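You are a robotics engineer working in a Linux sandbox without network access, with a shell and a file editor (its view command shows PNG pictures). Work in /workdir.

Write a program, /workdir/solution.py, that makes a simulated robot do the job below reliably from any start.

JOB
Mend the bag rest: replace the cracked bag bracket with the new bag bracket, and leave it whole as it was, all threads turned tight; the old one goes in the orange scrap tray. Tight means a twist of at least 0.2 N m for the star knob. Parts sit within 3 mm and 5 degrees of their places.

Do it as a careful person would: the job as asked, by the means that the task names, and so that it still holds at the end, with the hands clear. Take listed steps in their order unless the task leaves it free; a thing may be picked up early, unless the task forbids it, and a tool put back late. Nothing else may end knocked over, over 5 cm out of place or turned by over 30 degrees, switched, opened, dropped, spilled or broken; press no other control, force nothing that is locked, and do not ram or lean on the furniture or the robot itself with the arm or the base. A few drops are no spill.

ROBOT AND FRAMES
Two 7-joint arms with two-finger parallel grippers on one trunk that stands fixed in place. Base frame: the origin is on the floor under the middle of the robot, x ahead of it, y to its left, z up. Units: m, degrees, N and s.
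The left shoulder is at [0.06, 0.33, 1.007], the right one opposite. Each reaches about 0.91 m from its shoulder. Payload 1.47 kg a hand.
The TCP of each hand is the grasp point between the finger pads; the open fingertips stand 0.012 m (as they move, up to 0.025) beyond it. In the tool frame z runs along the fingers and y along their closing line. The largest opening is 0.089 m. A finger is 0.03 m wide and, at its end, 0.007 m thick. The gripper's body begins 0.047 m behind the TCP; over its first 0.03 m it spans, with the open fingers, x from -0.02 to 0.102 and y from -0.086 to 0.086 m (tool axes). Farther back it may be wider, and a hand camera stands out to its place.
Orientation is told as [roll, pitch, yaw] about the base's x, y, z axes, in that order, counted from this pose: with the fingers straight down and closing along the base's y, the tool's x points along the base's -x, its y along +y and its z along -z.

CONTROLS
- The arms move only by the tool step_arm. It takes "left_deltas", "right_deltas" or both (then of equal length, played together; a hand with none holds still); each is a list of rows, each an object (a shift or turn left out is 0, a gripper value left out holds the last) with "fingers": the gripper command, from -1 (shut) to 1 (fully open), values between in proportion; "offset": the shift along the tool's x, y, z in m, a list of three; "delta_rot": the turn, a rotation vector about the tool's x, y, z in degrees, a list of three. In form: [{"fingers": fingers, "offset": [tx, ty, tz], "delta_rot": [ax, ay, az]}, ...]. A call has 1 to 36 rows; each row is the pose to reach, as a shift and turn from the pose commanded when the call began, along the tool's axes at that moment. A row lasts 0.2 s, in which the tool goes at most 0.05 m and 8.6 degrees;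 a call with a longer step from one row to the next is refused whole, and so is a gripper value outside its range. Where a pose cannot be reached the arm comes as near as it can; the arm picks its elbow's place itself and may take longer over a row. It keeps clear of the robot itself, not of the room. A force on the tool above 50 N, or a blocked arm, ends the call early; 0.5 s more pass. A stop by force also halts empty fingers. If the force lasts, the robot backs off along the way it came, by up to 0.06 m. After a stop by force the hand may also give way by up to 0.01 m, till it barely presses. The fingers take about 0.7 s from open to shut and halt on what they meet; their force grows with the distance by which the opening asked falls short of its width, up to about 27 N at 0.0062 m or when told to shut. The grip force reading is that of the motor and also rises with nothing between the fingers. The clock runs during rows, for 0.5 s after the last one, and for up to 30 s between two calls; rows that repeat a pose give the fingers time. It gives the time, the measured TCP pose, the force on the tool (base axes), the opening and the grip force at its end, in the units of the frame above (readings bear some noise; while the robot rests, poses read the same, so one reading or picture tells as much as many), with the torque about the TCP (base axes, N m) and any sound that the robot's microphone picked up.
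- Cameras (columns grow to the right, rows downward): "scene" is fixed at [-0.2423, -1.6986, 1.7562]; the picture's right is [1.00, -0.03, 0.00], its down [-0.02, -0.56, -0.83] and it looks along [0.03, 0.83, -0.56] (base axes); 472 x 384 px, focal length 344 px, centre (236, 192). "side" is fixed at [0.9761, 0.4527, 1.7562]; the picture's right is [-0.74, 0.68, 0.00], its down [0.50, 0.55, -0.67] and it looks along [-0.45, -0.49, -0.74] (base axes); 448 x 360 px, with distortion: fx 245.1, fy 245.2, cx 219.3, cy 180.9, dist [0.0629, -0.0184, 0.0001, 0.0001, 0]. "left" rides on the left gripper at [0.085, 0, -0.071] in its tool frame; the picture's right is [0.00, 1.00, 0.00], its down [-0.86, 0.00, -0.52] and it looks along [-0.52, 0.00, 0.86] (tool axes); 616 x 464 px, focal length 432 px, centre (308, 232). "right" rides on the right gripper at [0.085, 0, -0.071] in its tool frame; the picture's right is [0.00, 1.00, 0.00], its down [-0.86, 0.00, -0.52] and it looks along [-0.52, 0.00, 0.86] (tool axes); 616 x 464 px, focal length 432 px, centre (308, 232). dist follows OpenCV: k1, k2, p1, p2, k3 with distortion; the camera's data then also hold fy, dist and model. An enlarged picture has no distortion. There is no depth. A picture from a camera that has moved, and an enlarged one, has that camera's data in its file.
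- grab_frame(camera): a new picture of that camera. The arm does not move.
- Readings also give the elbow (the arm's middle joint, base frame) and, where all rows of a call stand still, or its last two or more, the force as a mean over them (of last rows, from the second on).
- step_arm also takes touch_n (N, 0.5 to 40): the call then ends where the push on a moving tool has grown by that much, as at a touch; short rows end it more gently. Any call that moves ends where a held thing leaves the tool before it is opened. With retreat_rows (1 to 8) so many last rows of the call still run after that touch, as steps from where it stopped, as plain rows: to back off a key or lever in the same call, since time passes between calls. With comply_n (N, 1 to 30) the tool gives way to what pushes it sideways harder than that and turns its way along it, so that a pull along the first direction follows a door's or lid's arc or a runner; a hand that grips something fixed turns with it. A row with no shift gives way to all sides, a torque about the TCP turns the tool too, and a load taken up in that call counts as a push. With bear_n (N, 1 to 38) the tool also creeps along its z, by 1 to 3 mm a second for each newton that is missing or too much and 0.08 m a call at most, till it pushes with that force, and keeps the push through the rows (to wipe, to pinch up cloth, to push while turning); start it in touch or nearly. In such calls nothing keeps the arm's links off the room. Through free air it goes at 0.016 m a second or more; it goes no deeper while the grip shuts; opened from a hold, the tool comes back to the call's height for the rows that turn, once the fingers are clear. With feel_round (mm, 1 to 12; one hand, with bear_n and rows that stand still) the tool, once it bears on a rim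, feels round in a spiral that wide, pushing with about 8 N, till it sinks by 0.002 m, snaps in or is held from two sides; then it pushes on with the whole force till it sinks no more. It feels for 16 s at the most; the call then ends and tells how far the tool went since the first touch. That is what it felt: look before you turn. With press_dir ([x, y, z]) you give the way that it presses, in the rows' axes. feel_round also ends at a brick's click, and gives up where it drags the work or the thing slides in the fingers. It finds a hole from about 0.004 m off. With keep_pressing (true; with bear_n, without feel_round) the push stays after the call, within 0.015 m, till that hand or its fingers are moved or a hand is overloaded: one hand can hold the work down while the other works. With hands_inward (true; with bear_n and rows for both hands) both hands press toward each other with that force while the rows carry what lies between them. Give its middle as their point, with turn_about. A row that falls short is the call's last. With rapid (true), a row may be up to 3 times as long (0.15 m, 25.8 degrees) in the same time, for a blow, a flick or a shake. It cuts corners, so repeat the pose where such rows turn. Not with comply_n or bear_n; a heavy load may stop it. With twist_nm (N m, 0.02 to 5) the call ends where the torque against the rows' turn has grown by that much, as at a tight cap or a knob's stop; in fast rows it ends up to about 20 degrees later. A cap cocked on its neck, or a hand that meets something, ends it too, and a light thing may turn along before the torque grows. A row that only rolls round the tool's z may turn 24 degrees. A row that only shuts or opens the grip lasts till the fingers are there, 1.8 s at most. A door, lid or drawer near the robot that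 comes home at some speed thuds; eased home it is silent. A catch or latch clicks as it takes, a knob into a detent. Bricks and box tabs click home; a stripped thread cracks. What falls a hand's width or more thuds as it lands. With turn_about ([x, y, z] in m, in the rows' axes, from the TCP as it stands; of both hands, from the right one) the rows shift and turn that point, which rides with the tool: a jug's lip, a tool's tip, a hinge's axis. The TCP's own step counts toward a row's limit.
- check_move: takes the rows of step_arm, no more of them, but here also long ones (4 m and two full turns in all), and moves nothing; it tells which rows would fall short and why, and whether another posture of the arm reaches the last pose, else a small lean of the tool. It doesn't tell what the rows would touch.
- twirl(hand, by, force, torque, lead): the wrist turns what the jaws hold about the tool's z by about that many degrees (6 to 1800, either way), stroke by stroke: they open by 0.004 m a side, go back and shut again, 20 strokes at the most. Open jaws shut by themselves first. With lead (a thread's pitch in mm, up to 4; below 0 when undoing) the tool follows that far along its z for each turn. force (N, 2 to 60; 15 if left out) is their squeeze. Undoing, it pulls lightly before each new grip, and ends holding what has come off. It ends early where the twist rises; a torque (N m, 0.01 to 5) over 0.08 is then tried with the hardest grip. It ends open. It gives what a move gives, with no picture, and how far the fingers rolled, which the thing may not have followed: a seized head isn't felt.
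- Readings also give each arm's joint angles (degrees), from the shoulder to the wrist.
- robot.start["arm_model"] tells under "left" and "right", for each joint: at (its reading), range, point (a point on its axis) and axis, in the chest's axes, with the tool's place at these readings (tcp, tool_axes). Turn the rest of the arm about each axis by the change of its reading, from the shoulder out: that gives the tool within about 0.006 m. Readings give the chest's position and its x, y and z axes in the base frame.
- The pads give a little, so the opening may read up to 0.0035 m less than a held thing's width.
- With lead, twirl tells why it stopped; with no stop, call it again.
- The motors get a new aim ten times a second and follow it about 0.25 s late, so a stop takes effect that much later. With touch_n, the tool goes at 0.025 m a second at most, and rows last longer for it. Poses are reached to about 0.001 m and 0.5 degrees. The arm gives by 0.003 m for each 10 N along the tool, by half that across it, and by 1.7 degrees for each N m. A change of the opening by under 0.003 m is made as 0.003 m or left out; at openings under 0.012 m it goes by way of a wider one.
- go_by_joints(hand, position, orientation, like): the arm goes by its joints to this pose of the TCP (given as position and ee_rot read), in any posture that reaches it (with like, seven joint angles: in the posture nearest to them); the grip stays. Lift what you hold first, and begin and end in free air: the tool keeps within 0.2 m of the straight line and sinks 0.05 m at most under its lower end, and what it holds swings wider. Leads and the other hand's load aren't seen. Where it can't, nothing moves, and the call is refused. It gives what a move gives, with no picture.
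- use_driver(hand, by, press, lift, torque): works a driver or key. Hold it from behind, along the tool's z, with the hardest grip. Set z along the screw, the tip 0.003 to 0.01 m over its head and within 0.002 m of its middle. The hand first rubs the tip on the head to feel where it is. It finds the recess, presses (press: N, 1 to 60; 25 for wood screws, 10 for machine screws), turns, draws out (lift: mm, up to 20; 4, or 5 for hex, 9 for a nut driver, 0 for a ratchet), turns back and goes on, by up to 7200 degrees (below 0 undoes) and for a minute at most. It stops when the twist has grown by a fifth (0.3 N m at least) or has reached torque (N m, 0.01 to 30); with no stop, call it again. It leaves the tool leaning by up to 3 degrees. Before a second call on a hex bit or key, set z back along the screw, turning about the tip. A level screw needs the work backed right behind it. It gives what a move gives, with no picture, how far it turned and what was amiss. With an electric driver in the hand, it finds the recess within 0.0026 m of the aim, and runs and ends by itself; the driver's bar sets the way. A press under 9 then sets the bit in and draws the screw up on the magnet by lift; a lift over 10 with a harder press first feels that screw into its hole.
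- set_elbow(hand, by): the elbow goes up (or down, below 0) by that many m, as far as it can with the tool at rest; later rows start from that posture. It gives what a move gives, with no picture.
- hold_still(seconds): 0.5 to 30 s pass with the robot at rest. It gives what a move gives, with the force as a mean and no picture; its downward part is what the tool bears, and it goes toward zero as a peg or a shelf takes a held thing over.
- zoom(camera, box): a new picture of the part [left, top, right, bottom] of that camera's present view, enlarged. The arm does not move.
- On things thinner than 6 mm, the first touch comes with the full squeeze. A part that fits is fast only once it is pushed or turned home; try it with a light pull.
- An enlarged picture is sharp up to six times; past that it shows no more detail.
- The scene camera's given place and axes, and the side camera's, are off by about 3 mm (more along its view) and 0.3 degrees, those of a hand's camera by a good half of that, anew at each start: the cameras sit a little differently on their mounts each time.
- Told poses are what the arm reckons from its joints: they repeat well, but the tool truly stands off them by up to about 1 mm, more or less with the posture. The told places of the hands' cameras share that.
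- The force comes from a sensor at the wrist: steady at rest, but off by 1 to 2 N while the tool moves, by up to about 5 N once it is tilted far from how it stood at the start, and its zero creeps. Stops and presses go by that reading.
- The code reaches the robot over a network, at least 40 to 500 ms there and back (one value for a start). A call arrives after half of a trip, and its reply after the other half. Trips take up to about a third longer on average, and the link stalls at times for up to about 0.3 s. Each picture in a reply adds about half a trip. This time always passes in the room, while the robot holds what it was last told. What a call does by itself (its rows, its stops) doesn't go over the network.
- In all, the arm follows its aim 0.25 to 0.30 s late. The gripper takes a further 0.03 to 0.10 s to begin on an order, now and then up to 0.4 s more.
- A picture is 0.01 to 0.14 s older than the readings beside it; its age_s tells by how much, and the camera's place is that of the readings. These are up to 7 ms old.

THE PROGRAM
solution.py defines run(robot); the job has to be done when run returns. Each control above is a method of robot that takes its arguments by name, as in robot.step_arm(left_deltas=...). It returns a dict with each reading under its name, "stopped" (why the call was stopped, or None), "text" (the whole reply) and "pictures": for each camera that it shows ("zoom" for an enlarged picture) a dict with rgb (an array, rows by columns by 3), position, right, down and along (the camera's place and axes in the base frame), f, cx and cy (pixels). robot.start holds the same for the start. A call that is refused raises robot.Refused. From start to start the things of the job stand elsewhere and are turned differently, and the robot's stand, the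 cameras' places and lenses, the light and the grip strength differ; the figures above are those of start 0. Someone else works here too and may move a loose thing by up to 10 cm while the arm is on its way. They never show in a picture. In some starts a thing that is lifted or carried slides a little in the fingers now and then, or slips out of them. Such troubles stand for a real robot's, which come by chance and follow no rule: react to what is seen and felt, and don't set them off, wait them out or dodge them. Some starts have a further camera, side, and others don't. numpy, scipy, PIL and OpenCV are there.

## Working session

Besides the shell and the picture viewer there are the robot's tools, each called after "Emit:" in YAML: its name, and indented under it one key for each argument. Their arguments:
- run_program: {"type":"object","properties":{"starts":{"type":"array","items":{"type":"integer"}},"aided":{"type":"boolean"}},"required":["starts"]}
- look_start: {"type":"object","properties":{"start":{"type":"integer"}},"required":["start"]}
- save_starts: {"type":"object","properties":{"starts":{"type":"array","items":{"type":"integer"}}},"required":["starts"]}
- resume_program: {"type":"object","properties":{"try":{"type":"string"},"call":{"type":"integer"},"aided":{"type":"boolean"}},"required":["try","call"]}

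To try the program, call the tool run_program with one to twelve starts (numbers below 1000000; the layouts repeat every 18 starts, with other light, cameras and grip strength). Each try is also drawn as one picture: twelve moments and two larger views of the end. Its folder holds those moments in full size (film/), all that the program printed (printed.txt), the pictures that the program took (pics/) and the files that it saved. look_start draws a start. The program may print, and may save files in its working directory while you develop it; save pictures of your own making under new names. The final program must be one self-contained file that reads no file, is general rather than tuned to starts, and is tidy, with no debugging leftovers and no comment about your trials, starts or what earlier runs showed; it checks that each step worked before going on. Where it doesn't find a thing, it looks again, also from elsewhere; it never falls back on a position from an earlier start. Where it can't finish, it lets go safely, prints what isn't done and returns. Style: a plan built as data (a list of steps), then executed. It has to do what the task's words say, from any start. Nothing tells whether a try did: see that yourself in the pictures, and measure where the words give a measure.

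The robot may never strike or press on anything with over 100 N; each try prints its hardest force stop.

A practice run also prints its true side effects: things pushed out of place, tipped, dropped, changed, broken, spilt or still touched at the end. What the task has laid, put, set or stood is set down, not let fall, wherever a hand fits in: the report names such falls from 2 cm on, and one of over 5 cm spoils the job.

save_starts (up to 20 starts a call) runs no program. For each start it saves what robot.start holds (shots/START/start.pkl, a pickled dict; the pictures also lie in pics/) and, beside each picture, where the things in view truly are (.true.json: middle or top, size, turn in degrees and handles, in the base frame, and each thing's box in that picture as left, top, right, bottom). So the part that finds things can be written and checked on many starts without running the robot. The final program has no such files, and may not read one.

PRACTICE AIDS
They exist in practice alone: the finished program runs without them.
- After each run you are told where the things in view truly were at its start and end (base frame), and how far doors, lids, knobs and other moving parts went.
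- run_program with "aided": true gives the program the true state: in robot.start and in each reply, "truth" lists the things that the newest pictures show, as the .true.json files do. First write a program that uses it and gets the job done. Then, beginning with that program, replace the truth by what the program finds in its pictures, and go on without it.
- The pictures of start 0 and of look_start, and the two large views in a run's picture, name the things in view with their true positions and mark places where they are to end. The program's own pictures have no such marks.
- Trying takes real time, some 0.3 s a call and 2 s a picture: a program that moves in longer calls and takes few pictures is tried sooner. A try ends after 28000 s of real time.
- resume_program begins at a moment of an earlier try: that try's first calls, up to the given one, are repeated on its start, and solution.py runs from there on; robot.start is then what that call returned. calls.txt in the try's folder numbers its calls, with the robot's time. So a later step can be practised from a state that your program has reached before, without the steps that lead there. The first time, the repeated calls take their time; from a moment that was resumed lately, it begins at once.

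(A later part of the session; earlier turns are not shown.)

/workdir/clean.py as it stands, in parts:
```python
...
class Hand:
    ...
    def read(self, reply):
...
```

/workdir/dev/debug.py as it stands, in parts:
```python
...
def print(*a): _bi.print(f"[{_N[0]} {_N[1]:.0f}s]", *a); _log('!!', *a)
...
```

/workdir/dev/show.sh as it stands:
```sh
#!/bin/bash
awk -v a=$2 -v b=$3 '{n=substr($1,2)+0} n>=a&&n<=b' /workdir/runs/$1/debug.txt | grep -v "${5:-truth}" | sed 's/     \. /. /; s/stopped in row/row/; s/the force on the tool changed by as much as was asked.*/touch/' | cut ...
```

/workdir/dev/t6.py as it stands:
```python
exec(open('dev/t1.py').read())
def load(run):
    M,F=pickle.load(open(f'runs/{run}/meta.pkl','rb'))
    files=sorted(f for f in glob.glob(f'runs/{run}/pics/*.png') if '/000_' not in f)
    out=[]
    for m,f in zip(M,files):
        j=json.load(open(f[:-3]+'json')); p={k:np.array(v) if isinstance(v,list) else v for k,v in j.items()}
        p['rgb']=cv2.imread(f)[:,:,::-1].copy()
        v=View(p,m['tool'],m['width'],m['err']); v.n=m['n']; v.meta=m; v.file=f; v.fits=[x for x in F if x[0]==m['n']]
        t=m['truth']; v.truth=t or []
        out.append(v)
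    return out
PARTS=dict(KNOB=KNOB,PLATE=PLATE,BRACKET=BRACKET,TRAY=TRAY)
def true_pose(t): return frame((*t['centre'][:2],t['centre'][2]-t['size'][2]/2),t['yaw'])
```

```bash
cd /workdir && dev/show.sh 022_start36 205 292 215 'truth\|hold\|recover\|set_ \|search' | cut -c1-215 | awk 'NR<=24 || NR>=44' | head -90
```

```text
[205 547s] . r step 1  [0.7314, -0.1718, 0.7709] [0.3, 20.0, -179.7] F [-0.5, 0.2, -0.7] Tz -0.01 w 0.0555 g 0 j 21,46,-9,91,1,24,15  
[206 548s] . r step 1  [0.7322, -0.1723, 0.7708] [-0.2, 20.1, 179.6] F [-0.6, 0.1, -0.6] Tz 0.0 w 0.0555 g 0 j 21,46,-8,91,2,24,15  
[207 550s] . r step 1  [0.7322, -0.1723, 0.771] [-0.2, 20.1, 179.6] F [-0.2, 0.2, -0.5] Tz 0.0 w 0.036 g 28 j 21,46,-8,91,2,24,15  
[208 551s] . r step 3 {'touch_n': 12} [0.7319, -0.1724, 0.7859] [-0.2, 20.1, 179.6] F [-0.7, 0.3, -1.6] Tz -0.01 w 0.036 g 28 j 21,44,-9,92,1,25,15  
[208 551s]  < pick_up new bracket studs -> right
[209 556s] . r step 24  [0.6814, 0.0236, 0.8591] [-0.3, 20.1, -90.6] F [0.0, -0.2, -1.8] Tz 0.01 w 0.036 g 27 j 12,52,22,65,1,57,-66  
[209 556s]  < carry right studs -> (0.6810,0.0236,0.7804 y89.9 t0.0)
[210 556s]    fit BRACKET (0.6822,0.0212,0.8273 y89.4 t0.4) m0.68 s0.29 d [-2.2 -1.   0.9] [ 0.   0.4 -0.3]
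[210 556s]    fit BRACKET (0.6822,0.0211,0.8274 y89.4 t0.6) m0.68 s0.29 d [-2.2 -1.   1. ] [ 0.   0.6 -0.2]
[210 556s]  < check_grip right -> True
[211 558s] . r step 1  [0.6804, 0.0263, 0.8534] [-0.3, 20.4, -90.1] F [-0.5, 0.4, -1.5] Tz -0.02 w 0.036 g 28 j 12,53,22,65,1,56,-66  
[212 563s] . r step 27 {'touch_n': 3} [0.6808, 0.0257, 0.8134] [-0.3, 20.4, -90.1] F [-0.5, -0.2, 0.2] Tz -0.01 w 0.036 g 28 j 12,56,22,66,1,52,-67 STOP row 23 (right hand): touch
[213 564s]  < lower right (0.6810,0.0236,0.7804 y89.9 t0.0) -> 0.0013
[213 564s]  < slip_on right -> None
[214 565s] . r step 1  [0.68, 0.0257, 0.8136] [-0.3, 20.4, -90.1] F [-0.2, -0.1, -0.3] Tz 0.01 w 0.0471 g 0 j 12,55,22,66,1,52,-67  
[215 567s] . r step 5  [0.6807, -0.0008, 0.8833] [-0.3, 20.4, -90.1] F [-0.3, -0.2, -0.7] Tz -0.02 w 0.0471 g 0 j 8,48,23,68,2,59,-68  
[216 567s]    fit BRACKET (0.6810,0.0233,0.7804 y89.8 t0.0) m0.59 s0.70 d [-0.4  0.   0. ] [ 0.   0.  -0.1]
[216 567s]  < leave right (0.6810,0.0236,0.7804 y89.9 t0.0) -> None
[216 567s] == put the clamp plate back
[216 567s]  < choose_grip clamp plate studs -> (left (0.0073,0.0000,0.0303 y180.0 t170.0))
[217 573s] . r step 23  [0.4194, -0.3499, 1.0497] [0.0, 0.1, -33.2] F [-0.2, 0.0, -0.5] Tz 0.0 w 0.0471 g 0 j -19,-24,13,126,5,78,-155  
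[219 579s] . l step 24  [0.6051, -0.045, 0.8363] [0.1, 10.2, 110.3] F [0.3, -0.2, 0.1] Tz -0.04 w 0.0444 g 0 j 34,39,-1,86,9,48,-43  
[220 579s]    fit PLATE (0.6108,-0.0608,0.7383 y110.7 t0.0) m0.77 s1.00 d [2.5 0.4 0. ] [0.  0.  0.3]
[220 579s]  < sight clamp plate _ -> (0.6108,-0.0608,0.7383 y110.7 t0.0)
[243 650s] . l step 3  [0.6086, -0.041, 0.7799] [7.7, 14.8, 112.7] F [-1.0, 0.5, 0.1] Tz 0.07 w 0.0441 g 0 j 28,46,2,85,20,44,-52  
[244 651s] . l step 1  [0.6087, -0.0411, 0.7801] [7.7, 14.9, 112.8] F [-1.9, 0.7, -0.4] Tz 0.1 w 0.0441 g 0 j 28,46,2,85,20,44,-52  
[245 652s] . l step 1  [0.6087, -0.0411, 0.7801] [7.7, 14.9, 112.8] F [-2.1, 0.5, -0.6] Tz 0.12 w 0.0441 g 0 j 28,46,2,85,20,44,-52  
[246 653s] . l step 1  [0.6087, -0.0411, 0.7801] [7.7, 14.9, 112.8] F [-2.0, 0.8, -0.5] Tz 0.11 w 0.0441 g 0 j 28,46,2,85,20,44,-52  
[247 654s] . l step 3 {'touch_n': 4} [0.609, -0.0415, 0.7804] [7.5, 15.1, 113.0] F [-1.2, 0.6, 1.2] Tz 0.06 w 0.0441 g 0 j 29,45,2,85,20,44,-51 STOP row 2 (left hand): touch
[247 654s] !! Trouble (put the clamp plate back): the fingers met something on their way round the clamp plate
[247 654s] == let go safely
[249 656s] . l step 1  [0.6067, -0.042, 0.7786] [7.5, 14.9, 112.9] F [-5.0, 1.1, 0.3] Tz 0.26 w 0.0531 g 0 j 29,45,2,86,20,43,-51  
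[250 658s] . l step 8 {'touch_n': 10} [0.6075, -0.0421, 0.8184] [7.6, 14.8, 112.4] F [0.1, -0.5, 0.1] Tz -0.04 w 0.054 g 0 j 28,42,2,84,18,48,-50  
[251 660s] == put the clamp plate back
[252 665s] . l step 24  [0.4245, 0.3501, 1.052] [0.3, 0.1, 32.7] F [0.1, -0.5, -0.1] Tz -0.01 w 0.054 g 0 j 8,-22,-9,125,-4,78,-147  
[254 670s] . r step 18  [0.5715, -0.06, 0.9585] [-0.2, 0.0, -4.3] F [0.1, -0.2, -0.5] Tz 0.01 w 0.0888 g 0 j 39,22,-14,90,5,68,-151  
[256 675s] . r step 18  [0.6217, -0.0238, 0.9583] [0.0, 0.0, -104.3] F [0.0, 0.0, -0.5] Tz 0.0 w 0.0888 g 0 j 46,38,-27,68,16,77,-56  
[258 679s] . r step 18  [0.6481, -0.0793, 0.9588] [-0.1, 0.0, 155.8] F [-0.1, -0.1, -0.5] Tz 0.0 w 0.0888 g 0 j 50,43,-45,68,29,80,33  
[261 685s] . r step 18  [0.5894, -0.0958, 0.9583] [-0.1, 0.0, 55.9] F [0.0, -0.4, -0.4] Tz 0.0 w 0.0888 g 0 j 54,26,-38,90,16,70,138  
[262 685s]  < sight_fallen clamp plate _ -> (0.6114,-0.0629,0.7387 y110.7 t7.2)
[262 685s]  < choose_grip clamp plate bench -> (left (0.0284,0.0000,0.0325 y180.0 t165.0))
[263 710s] . r step 26  [0.4815, -0.2563, 1.0162] [0.2, -0.1, -132.9] F [0.1, -0.1, -0.6] Tz 0.0 w 0.0888 g 0 j 48,-12,-35,119,-7,71,-31  
[264 714s] . r step 16  [0.42, -0.3502, 1.0495] [0.2, 0.3, -33.4] F [0.1, -0.1, -0.3] Tz 0.02 w 0.0888 g 0 j 58,-37,-46,124,-25,84,-125  
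[266 720s] . l step 23  [0.6073, -0.0159, 0.8368] [7.5, 14.8, 112.6] F [0.3, -0.1, 0.1] Tz -0.05 w 0.0441 g 0 j 27,38,2,88,19,49,-52  
[267 721s] . l step 3  [0.6064, -0.0318, 0.7805] [7.5, 14.8, 112.6] F [0.6, -0.5, 0.0] Tz -0.06 w 0.0441 g 0 j 27,44,3,87,19,43,-52  
[268 722s] . l step 1  [0.6059, -0.0321, 0.7804] [7.5, 14.8, 112.6] F [0.1, -0.2, 0.0] Tz -0.04 w 0.0441 g 0 j 28,44,3,87,19,43,-52  
[269 723s] . l step 3 {'touch_n': 4} [0.6054, -0.035, 0.771] [7.5, 14.8, 112.6] F [0.1, -0.4, 0.2] Tz -0.04 w 0.0441 g 0 j 28,45,3,87,19,42,-52  
[270 725s] . l step 1  [0.6053, -0.035, 0.7709] [7.5, 14.8, 112.6] F [0.4, -0.8, 0.5] Tz -0.07 w 0.0243 g 28 j 28,45,3,87,19,42,-52  
[271 726s] . l step 3 {'touch_n': 12} [0.6049, -0.035, 0.7857] [7.5, 14.7, 112.6] F [0.3, -0.8, -0.3] Tz -0.06 w 0.0243 g 28 j 28,44,3,87,19,44,-52  
[271 726s]  < pick_up clamp plate bench -> left
[272 728s] . l step 6  [0.5775, -0.0677, 0.7905] [-0.1, 14.7, 120.0] F [0.3, -0.5, -0.2] Tz -0.03 w 0.0243 g 28 j 39,39,-3,96,14,32,-34  
[272 728s]  < carry left bench -> (0.5919,-0.0924,0.7383 y120.0 t0.0)
[273 728s]    fit PLATE (0.5907,-0.0906,0.7568 y120.0 t1.7) m0.69 s0.84 d [ 1.7  0.1 -1.2] [-0.  -1.3 -0.1]
[273 728s]    fit PLATE (0.5907,-0.0906,0.7566 y120.1 t1.8) m0.69 s0.84 d [ 1.8  0.1 -1.3] [-0.  -1.5 -0. ]
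[273 728s]  < check_grip left -> True
[274 729s] . l step 1  [0.5784, -0.0683, 0.7866] [-0.2, 16.4, 120.0] F [0.5, -0.5, -0.5] Tz -0.05 w 0.0243 g 28 j 38,39,-2,97,15,29,-36  
[275 732s] . l step 14 {'touch_n': 3} [0.5785, -0.0689, 0.7725] [-0.1, 16.4, 120.0] F [0.4, -0.6, 0.2] Tz -0.02 w 0.0243 g 28 j 38,41,-1,97,16,28,-36 STOP row 10 (left hand): touch
[276 733s]  < lower left (0.5919,-0.0924,0.7383 y120.0 t0.0) -> 0.0012
[277 734s] . l step 1  [0.5784, -0.0689, 0.7725] [-0.2, 16.4, 120.0] F [0.4, -0.4, 0.4] Tz -0.04 w 0.0351 g 0 j 38,41,-1,97,16,28,-36  
[278 736s] . l step 5  [0.5675, -0.0497, 0.8439] [-0.2, 16.4, 120.0] F [-0.1, -0.5, 0.0] Tz -0.03 w 0.0351 g 0 j 38,30,-2,102,14,34,-35  
[279 736s]    fit PLATE (0.5924,-0.0924,0.7383 y120.5 t0.0) m0.77 s1.00 d [-0.3 -0.3  0. ] [0.  0.  0.5]
[279 736s]  < leave left (0.5919,-0.0924,0.7383 y120.0 t0.0) -> None
[279 736s]  < set_down left -> None
[279 736s]  < choose_grip clamp plate studs -> (left (0.0000,0.0000,0.0317 y180.0 t160.0))
[280 738s] . l step 6  [0.581, -0.0717, 0.8346] [0.0, 19.9, 120.6] F [0.4, -0.6, -0.2] Tz -0.04 w 0.0444 g 0 j 37,34,0,99,16,30,-36  
[281 738s]    fit PLATE (0.5921,-0.0921,0.7383 y120.5 t0.0) m0.78 s1.00 d [0.4 0.  0. ] [0. 0. 0.]
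[281 738s]  < sight clamp plate _ -> (0.5921,-0.0921,0.7383 y120.5 t0.0)
[282 740s] . l step 3  [0.5905, -0.0892, 0.7802] [0.0, 20.0, 120.5] F [0.3, -0.1, 0.0] Tz -0.04 w 0.0444 g 0 j 37,42,1,94,16,26,-36  
[283 741s] . l step 1  [0.5904, -0.0887, 0.7788] [0.0, 19.9, 120.6] F [0.1, -0.2, 0.0] Tz -0.03 w 0.0444 g 0 j 37,43,1,94,16,25,-36  
[284 743s] . l step 1  [0.5904, -0.0886, 0.7788] [0.0, 19.9, 120.6] F [0.5, -0.5, -0.3] Tz -0.04 w 0.0444 g 0 j 37,43,1,94,16,25,-36  
[285 744s] . l step 1  [0.5901, -0.0896, 0.7801] [0.0, 19.9, 120.6] F [0.4, -0.6, 0.1] Tz -0.04 w 0.0444 g 0 j 37,42,1,94,16,26,-36  
[286 745s] . l step 3 {'touch_n': 4} [0.5925, -0.0927, 0.7704] [0.0, 19.9, 120.6] F [0.0, -0.6, 0.1] Tz -0.02 w 0.0444 g 0 j 37,44,1,93,16,25,-36  
[287 746s] . l step 1  [0.5924, -0.0925, 0.7703] [0.0, 19.9, 120.6] F [0.1, -0.6, 0.0] Tz -0.03 w 0.0444 g 0 j 37,44,1,93,16,25,-36  
[288 747s] . l step 1  [0.5925, -0.0925, 0.7703] [0.0, 19.9, 120.6] F [-0.1, -0.5, 0.0] Tz -0.03 w 0.0444 g 0 j 37,44,1,93,16,25,-36  
[289 748s] . l step 1  [0.5917, -0.0913, 0.7692] [0.0, 19.9, 120.6] F [-0.3, -0.6, 0.2] Tz -0.01 w 0.0444 g 0 j 37,44,1,94,16,25,-36  
[290 748s] . l step 1  [0.5917, -0.0914, 0.7693] [0.0, 19.9, 120.6] F [-0.4, -0.6, -0.1] Tz -0.01 w 0.024 g 28 j 37,44,1,93,16,25,-36  
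[291 750s] . l step 3 {'touch_n': 12} [0.5917, -0.0913, 0.7847] [0.0, 19.9, 120.6] F [0.3, -0.5, -0.5] Tz -0.04 w 0.024 g 27 j 37,42,1,94,16,26,-35  
[291 750s]  < pick_up clamp plate studs -> left
[291 750s] INDUCED DROP ('clamp plate', 'put the clamp plate back') 2 13
[292 751s] . l step 4  [0.5999, -0.0803, 0.8363] [-0.1, 20.0, 117.6] F [0.1, -0.4, -0.4] Tz -0.03 w 0.036 g 0 j 34,37,2,93,15,33,-38  
[292 751s] !! Trouble (put the clamp plate back): the clamp plate left the fingers
[292 751s] == let go safely
```

```bash
cd /workdir && dev/show.sh 022_start40 262 330 215 'hold\|recover\|set_ \|search' | cut -c1-215 | grep -v "step 18" | awk '!/truth/ || !seen[substr($0,12)]++' | head -50; python - <<'E'
exec(open('dev/t6.py').read())
V=load('022_start40')
vs=[v for v in V if v.n in (279,281,283,285)]
V=load('022_start36')
vs=vs[:2]+[v for v in V if v.n in (232,234,236,238)][:2]
im=np.vstack([np.hstack([v.raw for v in vs[:2]]),np.hstack([v.raw for v in vs[2:]])])
cv2.imwrite('/tmp/m.png',im[:,:,::-1])
E
```

```text
[262 782s]    truth new(0.679,-0.074,0.828 y-90 t0) plate(0.615,-0.089,0.744 y-89 t180) knob(0.732,-0.254,0.740 y-149 t0) knob(0.622,-0.225,0.740 y-163 t0) old(0.663,0.114,0.744 y-175 t0) tray(0.662,0.114,0.740 y5 t
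[262 782s]    fit BRACKET (0.6778,-0.0758,0.8254 y-90.4 t0.5) m0.73 s0.47 d [-0.6 -0.7 -0.3] [-0.  -0.5 -0.1]
[262 782s]    fit BRACKET (0.6778,-0.0758,0.8254 y-90.4 t0.5) m0.73 s0.47 d [-0.6 -0.7 -0.3] [-0.  -0.5 -0.1]
[262 782s]  < check_grip right -> True
[263 784s] . r step 1  [0.6795, -0.0764, 0.8518] [0.4, 1.0, -89.9] F [0.4, -0.5, -1.0] Tz 0.01 w 0.0359 g 28 j 27,46,-8,69,8,64,-72  
[264 785s] . r step 1  [0.6793, -0.0768, 0.8512] [0.3, 0.9, -89.9] F [0.4, -0.5, -1.0] Tz 0.02 w 0.0359 g 28 j 27,46,-8,69,8,64,-72  
[265 790s] . r step 27 {'touch_n': 3} [0.6803, -0.0764, 0.8103] [0.3, 0.8, -89.9] F [-0.1, -0.5, 0.5] Tz 0.01 w 0.0359 g 28 j 28,50,-10,71,10,60,-73 STOP row 24 (right hand): touch
[266 792s]  < lower right (0.6789,-0.0760,0.7803 y-90.1 t0.0) -> 0.0002
[266 792s]  < slip_on right -> None
[267 793s] . r step 1  [0.6803, -0.0765, 0.8103] [0.3, 0.8, -89.9] F [0.1, -0.6, 0.1] Tz 0.02 w 0.0473 g 0 j 28,50,-10,71,10,60,-73  
[268 795s] . r step 5  [0.679, -0.0774, 0.8844] [0.3, 0.8, -89.9] F [0.2, -0.7, -0.3] Tz 0.01 w 0.0473 g 0 j 28,45,-10,66,8,69,-72  
[269 795s]    truth new(0.680,-0.075,0.782 y-90 t0) plate(0.615,-0.089,0.744 y-89 t180) knob(0.732,-0.254,0.740 y-149 t0) knob(0.622,-0.225,0.740 y-163 t0) old(0.663,0.114,0.744 y-175 t0) tray(0.662,0.114,0.740 y5 t
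[269 795s]    fit BRACKET (0.6790,-0.0756,0.7803 y-89.8 t0.0) m0.51 s0.81 d [-0.4  0.1  0. ] [0.  0.  0.3]
[269 795s]  < leave right (0.6789,-0.0760,0.7803 y-90.1 t0.0) -> None
[269 795s] == put the clamp plate back
[269 795s]  < choose_grip clamp plate studs -> (right (0.0000,0.0000,0.0281 y-0.0 t180.0))
[270 798s] . r step 8  [0.6202, -0.0893, 0.8354] [0.0, -0.1, -88.8] F [0.2, -0.5, 0.2] Tz 0.02 w 0.0445 g 0 j 31,35,-10,91,7,55,-72  
[271 798s]    fit PLATE (0.6141,-0.0897,0.7383 y90.9 t0.0) m0.72 s1.00 d [0.1 6.9 0. ] [ 0.   0.  -0.5]
[271 798s]  < sight clamp plate _ -> (0.6141,-0.0897,0.7383 y90.9 t0.0)
[272 800s] . r step 3  [0.6139, -0.0899, 0.7762] [-0.1, -0.1, -89.4] F [0.4, -0.5, 0.0] Tz 0.01 w 0.0445 g 0 j 32,40,-10,94,9,47,-72  
[273 802s] . r step 3 {'touch_n': 4} [0.6144, -0.0892, 0.7714] [0.3, 0.0, -89.4] F [0.5, -1.0, 0.7] Tz -0.01 w 0.0445 g 0 j 32,40,-10,94,9,46,-72 STOP row 3 (right hand): touch
[273 802s] !! Trouble (put the clamp plate back): the fingers met something on their way round the clamp plate
[273 802s] == let go safely
[276 806s] . r step 1  [0.6137, -0.0901, 0.7714] [0.2, 0.0, -89.4] F [0.3, -0.8, -0.1] Tz 0.01 w 0.0543 g 0 j 32,40,-10,95,9,46,-72  
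[277 808s] . r step 9 {'touch_n': 10} [0.6132, -0.0901, 0.8112] [0.3, 0.0, -89.4] F [0.4, -0.6, -0.3] Tz 0.02 w 0.0543 g 0 j 32,36,-10,94,8,50,-72  
[277 808s] == put the clamp plate back
[278 812s] . r step 16  [0.5752, -0.0854, 0.9584] [0.1, 0.2, -6.5] F [0.2, -0.5, -0.1] Tz 0.02 w 0.0889 g 0 j 21,20,5,93,-2,68,-147  
[279 812s]    truth new(0.681,-0.075,0.782 y-90 t0) plate(0.615,-0.089,0.744 y-89 t180) knob(0.732,-0.254,0.740 y-149 t0) knob(0.622,-0.225,0.740 y-163 t0) old(0.663,0.114,0.744 y-175 t0) tray(0.662,0.114,0.740 y5 t
[285 827s]  < sight_fallen clamp plate _ -> (0.6150,-0.0898,0.7397 y90.9 t5.6)
[285 827s]  < choose_grip clamp plate studs -> (right (0.0229,-0.0000,0.0303 y-0.0 t170.0))
[287 855s] . r step 26  [0.6094, -0.0878, 0.8642] [0.3, 7.5, -138.0] F [0.2, -0.8, -0.2] Tz 0.03 w 0.0437 g 0 j 29,26,-6,102,7,45,-23  
[288 858s] . r step 9  [0.6145, -0.0797, 0.8363] [0.0, 9.8, -89.0] F [0.3, -0.8, -0.1] Tz 0.02 w 0.0437 g 0 j 18,32,5,96,9,49,-75  
[289 858s]    fit PLATE (0.6141,-0.0896,0.7383 y91.0 t0.0) m0.72 s1.00 d [0.2 0.9 0. ] [0. 0. 0.]
[289 858s]  < sight clamp plate _ -> (0.6141,-0.0896,0.7383 y91.0 t0.0)
[290 860s] . r step 3  [0.6142, -0.0692, 0.7783] [0.0, 9.8, -89.0] F [0.2, -0.8, -0.1] Tz 0.03 w 0.0437 g 0 j 18,38,5,96,9,42,-75  
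[291 861s] . r step 1  [0.6141, -0.0694, 0.7782] [0.0, 9.8, -89.0] F [0.3, -0.9, -0.1] Tz 0.01 w 0.0437 g 0 j 18,38,5,96,9,42,-75  
[292 862s] . r step 1  [0.6136, -0.0683, 0.7782] [0.0, 9.8, -89.0] F [0.3, -0.7, 0.0] Tz 0.02 w 0.0437 g 0 j 18,38,5,96,9,42,-75  
[293 864s] . r step 3 {'touch_n': 4} [0.6148, -0.0671, 0.7738] [0.0, 9.8, -89.0] F [0.1, -0.8, 0.4] Tz 0.01 w 0.0437 g 0 j 18,39,5,96,9,42,-75 STOP row 3 (right hand): touch
[293 864s] !! Trouble (put the clamp plate back): the fingers met something on their way round the clamp plate
[293 864s] == let go safely
[296 868s] . r step 1  [0.614, -0.0677, 0.7737] [0.0, 9.8, -89.0] F [0.4, -1.0, -0.1] Tz 0.02 w 0.0536 g 0 j 18,39,5,96,9,42,-75  
[297 870s] . r step 8 {'touch_n': 10} [0.6131, -0.0683, 0.8134] [0.0, 9.8, -89.0] F [0.2, -0.9, -0.4] Tz 0.02 w 0.0536 g 0 j 18,35,6,96,8,46,-74  
[297 870s] == put the clamp plate back
[298 874s] . r step 16  [0.5738, -0.0862, 0.9583] [0.5, 0.0, -6.8] F [0.3, -0.6, -0.1] Tz 0.02 w 0.0889 g 0 j 10,20,19,94,-6,67,-144  
[305 889s]  < sight_fallen clamp plate _ -> (0.6139,-0.0899,0.7477 y91.0 t170.3)
[305 889s]  < choose_grip clamp plate bench -> (right (0.0000,0.0000,-0.0246 y-0.0 t0.0))
[306 918s] . r step 26  [0.5962, -0.0972, 0.8668] [7.9, -0.4, -138.1] F [0.3, -0.2, 0.3] Tz 0.02 w 0.0437 g 0 j 30,26,-5,99,-7,53,-12  
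[307 921s] . r step 9  [0.5976, -0.0901, 0.8392] [9.8, -0.2, -89.2] F [0.0, -0.4, 0.0] Tz 0.02 w 0.0437 g 0 j 22,25,3,108,-9,38,-59  
[308 922s] . r step 3  [0.6082, -0.0897, 0.7825] [9.8, -0.2, -89.2] F [0.2, -0.5, 0.2] Tz 0.02 w 0.0437 g 0 j 22,33,2,106,-10,32,-58  
[309 923s] . r step 1  [0.6081, -0.0896, 0.7812] [9.8, -0.2, -88.7] F [0.3, -0.7, 0.2] Tz 0.02 w 0.0437 g 0 j 22,33,3,106,-10,32,-59  
```

View /tmp/m.png

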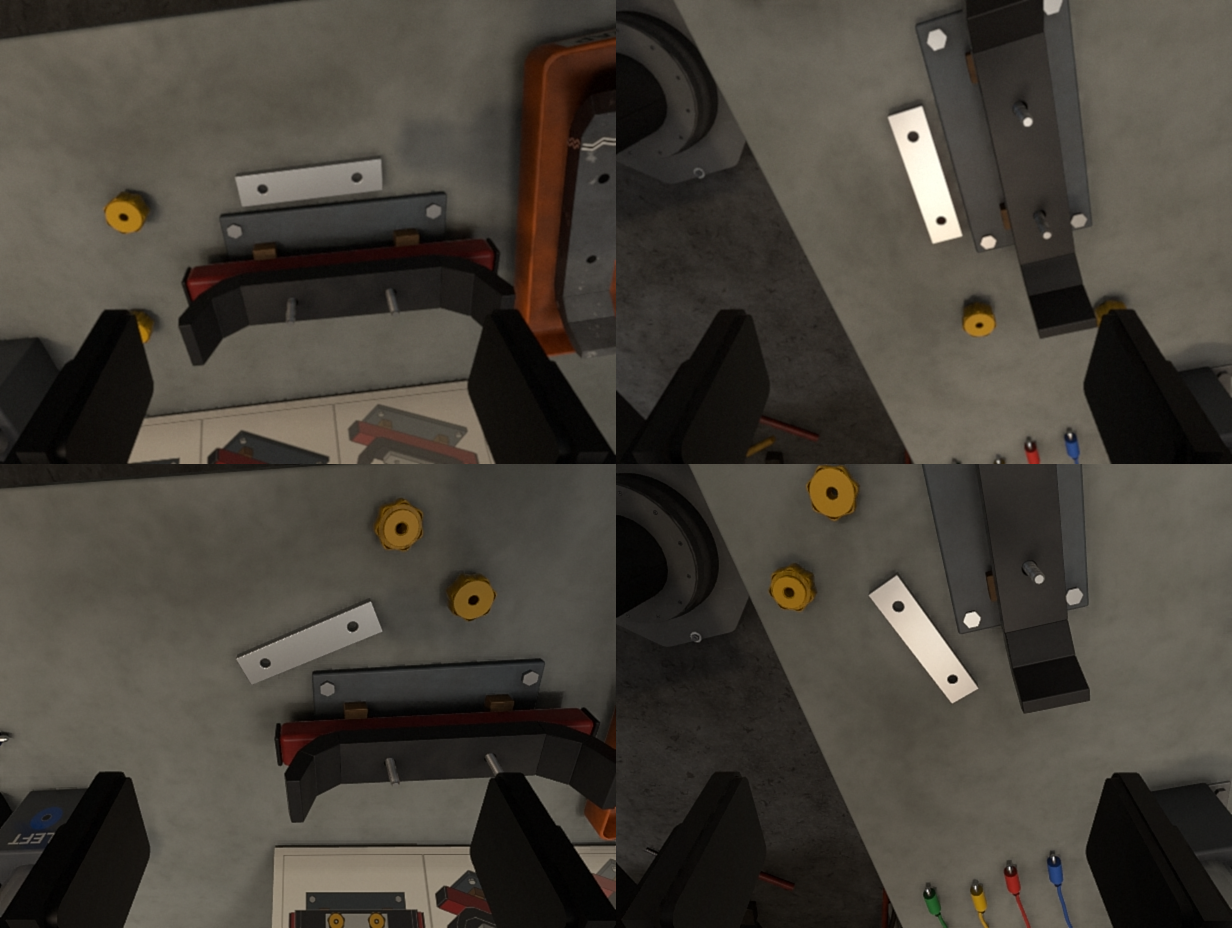

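```bash
cd /workdir && python - <<'E'
import glob,re,numpy as np
rows=[]
for f in sorted(glob.glob('runs/02[12]_*/debug.txt')):
    last={}
    for l in open(f):
        m=re.match(r'\[(\d+) .*?\. ([lr]) (\w+) .*?\[([-\d.]+), ([-\d.]+), ([-\d.]+)\] \[.*? w ([\d.]+) g (\d+) j ([-\d,]+)',l)
        if not m: continue
        n,h,k=int(m[1]),m[2],m[3]; p=np.array([float(m[i]) for i in (4,5,6)]); 
        if k=='set_' and h in last:
            d=np.linalg.norm(p-last[h][0])
            rows.append((d,f[5:16],n,h,p[2],int(m[8]),last[h][1],m[9]))
        last[h]=(p,m[9])
print(len(rows))
for r in sorted(rows,reverse=True)[:14]: print(f"{r[0]*1e3:.1f}",*r[1:])
print('with load/low:')
for r in [r for r in rows if r[5]>20 and r[4]<0.95][:20]: print(f"{r[0]*1e3:.1f}",*r[1:])
E
```

```text
284
8.8 022_start47 17 r 0.8944 0 52,59,-59,62,48,82,115 38,47,-26,64,20,73,126
6.5 021_start40 17 r 0.8987 0 50,56,-54,62,43,80,117 26,45,-5,63,3,71,133
1.8 021_start47 17 r 0.8886 0 52,58,-58,62,47,81,115 38,48,-26,64,20,73,126
1.2 021_start36 194 l 0.8995 0 41,65,-41,35,36,88,132 37,62,-27,36,24,85,135
1.2 021_start43 24 r 0.8885 0 48,54,-47,63,38,77,118 30,45,-13,65,10,70,130
1.1 021_start41 63 r 0.8332 0 -7,37,40,98,-28,56,-137 13,31,16,99,-10,52,-148
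1.1 021_start48 33 l 0.8855 0 48,62,-45,47,38,83,122 41,57,-25,48,21,79,128
1.1 021_start53 18 r 0.8901 0 47,60,-48,51,40,82,120 29,52,-5,52,4,76,133
1.0 022_start40 17 r 0.8916 0 50,57,-54,61,44,80,116 26,45,-6,64,4,71,133
1.0 021_start53 33 l 0.888 0 47,61,-43,46,37,83,123 39,56,-21,47,18,79,128
1.0 021_start49 17 r 0.8925 0 55,65,-71,61,59,87,112 36,47,-23,64,18,72,127
1.0 022_start47 165 r 1.0492 0 -20,-24,14,126,6,78,-156 -20,-24,14,126,6,78,-156
0.9 022_start40 32 l 0.8865 0 52,62,-47,46,41,84,122 46,58,-29,47,25,80,126
0.9 022_start36 157 r 1.0497 0 58,-37,-46,124,-26,84,-125 34,-27,-30,126,-14,79,-137
with load/low:
0.3 021_start35 56 r 0.8537 28 0,56,43,63,-36,73,-137 20,49,7,64,-6,67,-151
0.2 021_start37 21 r 0.8691 22 37,64,-54,52,47,82,118 26,55,-24,53,20,75,127
0.2 021_start40 58 r 0.8545 28 -10,54,49,71,-40,71,-134 5,45,23,73,-18,65,-144
0.5 021_start43 62 r 0.8555 28 -7,52,43,71,-35,70,-136 2,47,27,72,-22,66,-142
0.2 021_start46 56 r 0.8557 22 -8,54,47,70,-38,72,-134 5,46,22,71,-17,66,-144
0.2 021_start47 55 r 0.8554 27 -6,51,41,71,-33,70,-137 4,46,25,72,-20,66,-143
0.2 021_start49 54 r 0.8542 28 -9,53,48,71,-38,71,-135 5,46,23,73,-17,65,-144
0.3 021_start52 54 r 0.8537 28 -8,52,44,71,-36,70,-135 9,45,16,73,-12,64,-146
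0.6 021_start53 57 r 0.8555 22 -1,57,46,62,-39,74,-136 14,50,17,64,-14,68,-147
0.5 022_start36 54 l 0.8611 28 45,65,-44,43,40,82,144 39,61,-25,45,22,78,149
0.9 022_start37 21 r 0.869 22 36,64,-54,50,48,83,118 26,56,-24,52,21,75,127
0.5 022_start40 55 r 0.8615 28 -10,53,49,71,-39,72,-134 5,45,22,72,-16,66,-145
0.8 022_start47 69 r 0.8627 26 -7,52,44,70,-36,72,-135 12,44,13,71,-10,66,-147
```

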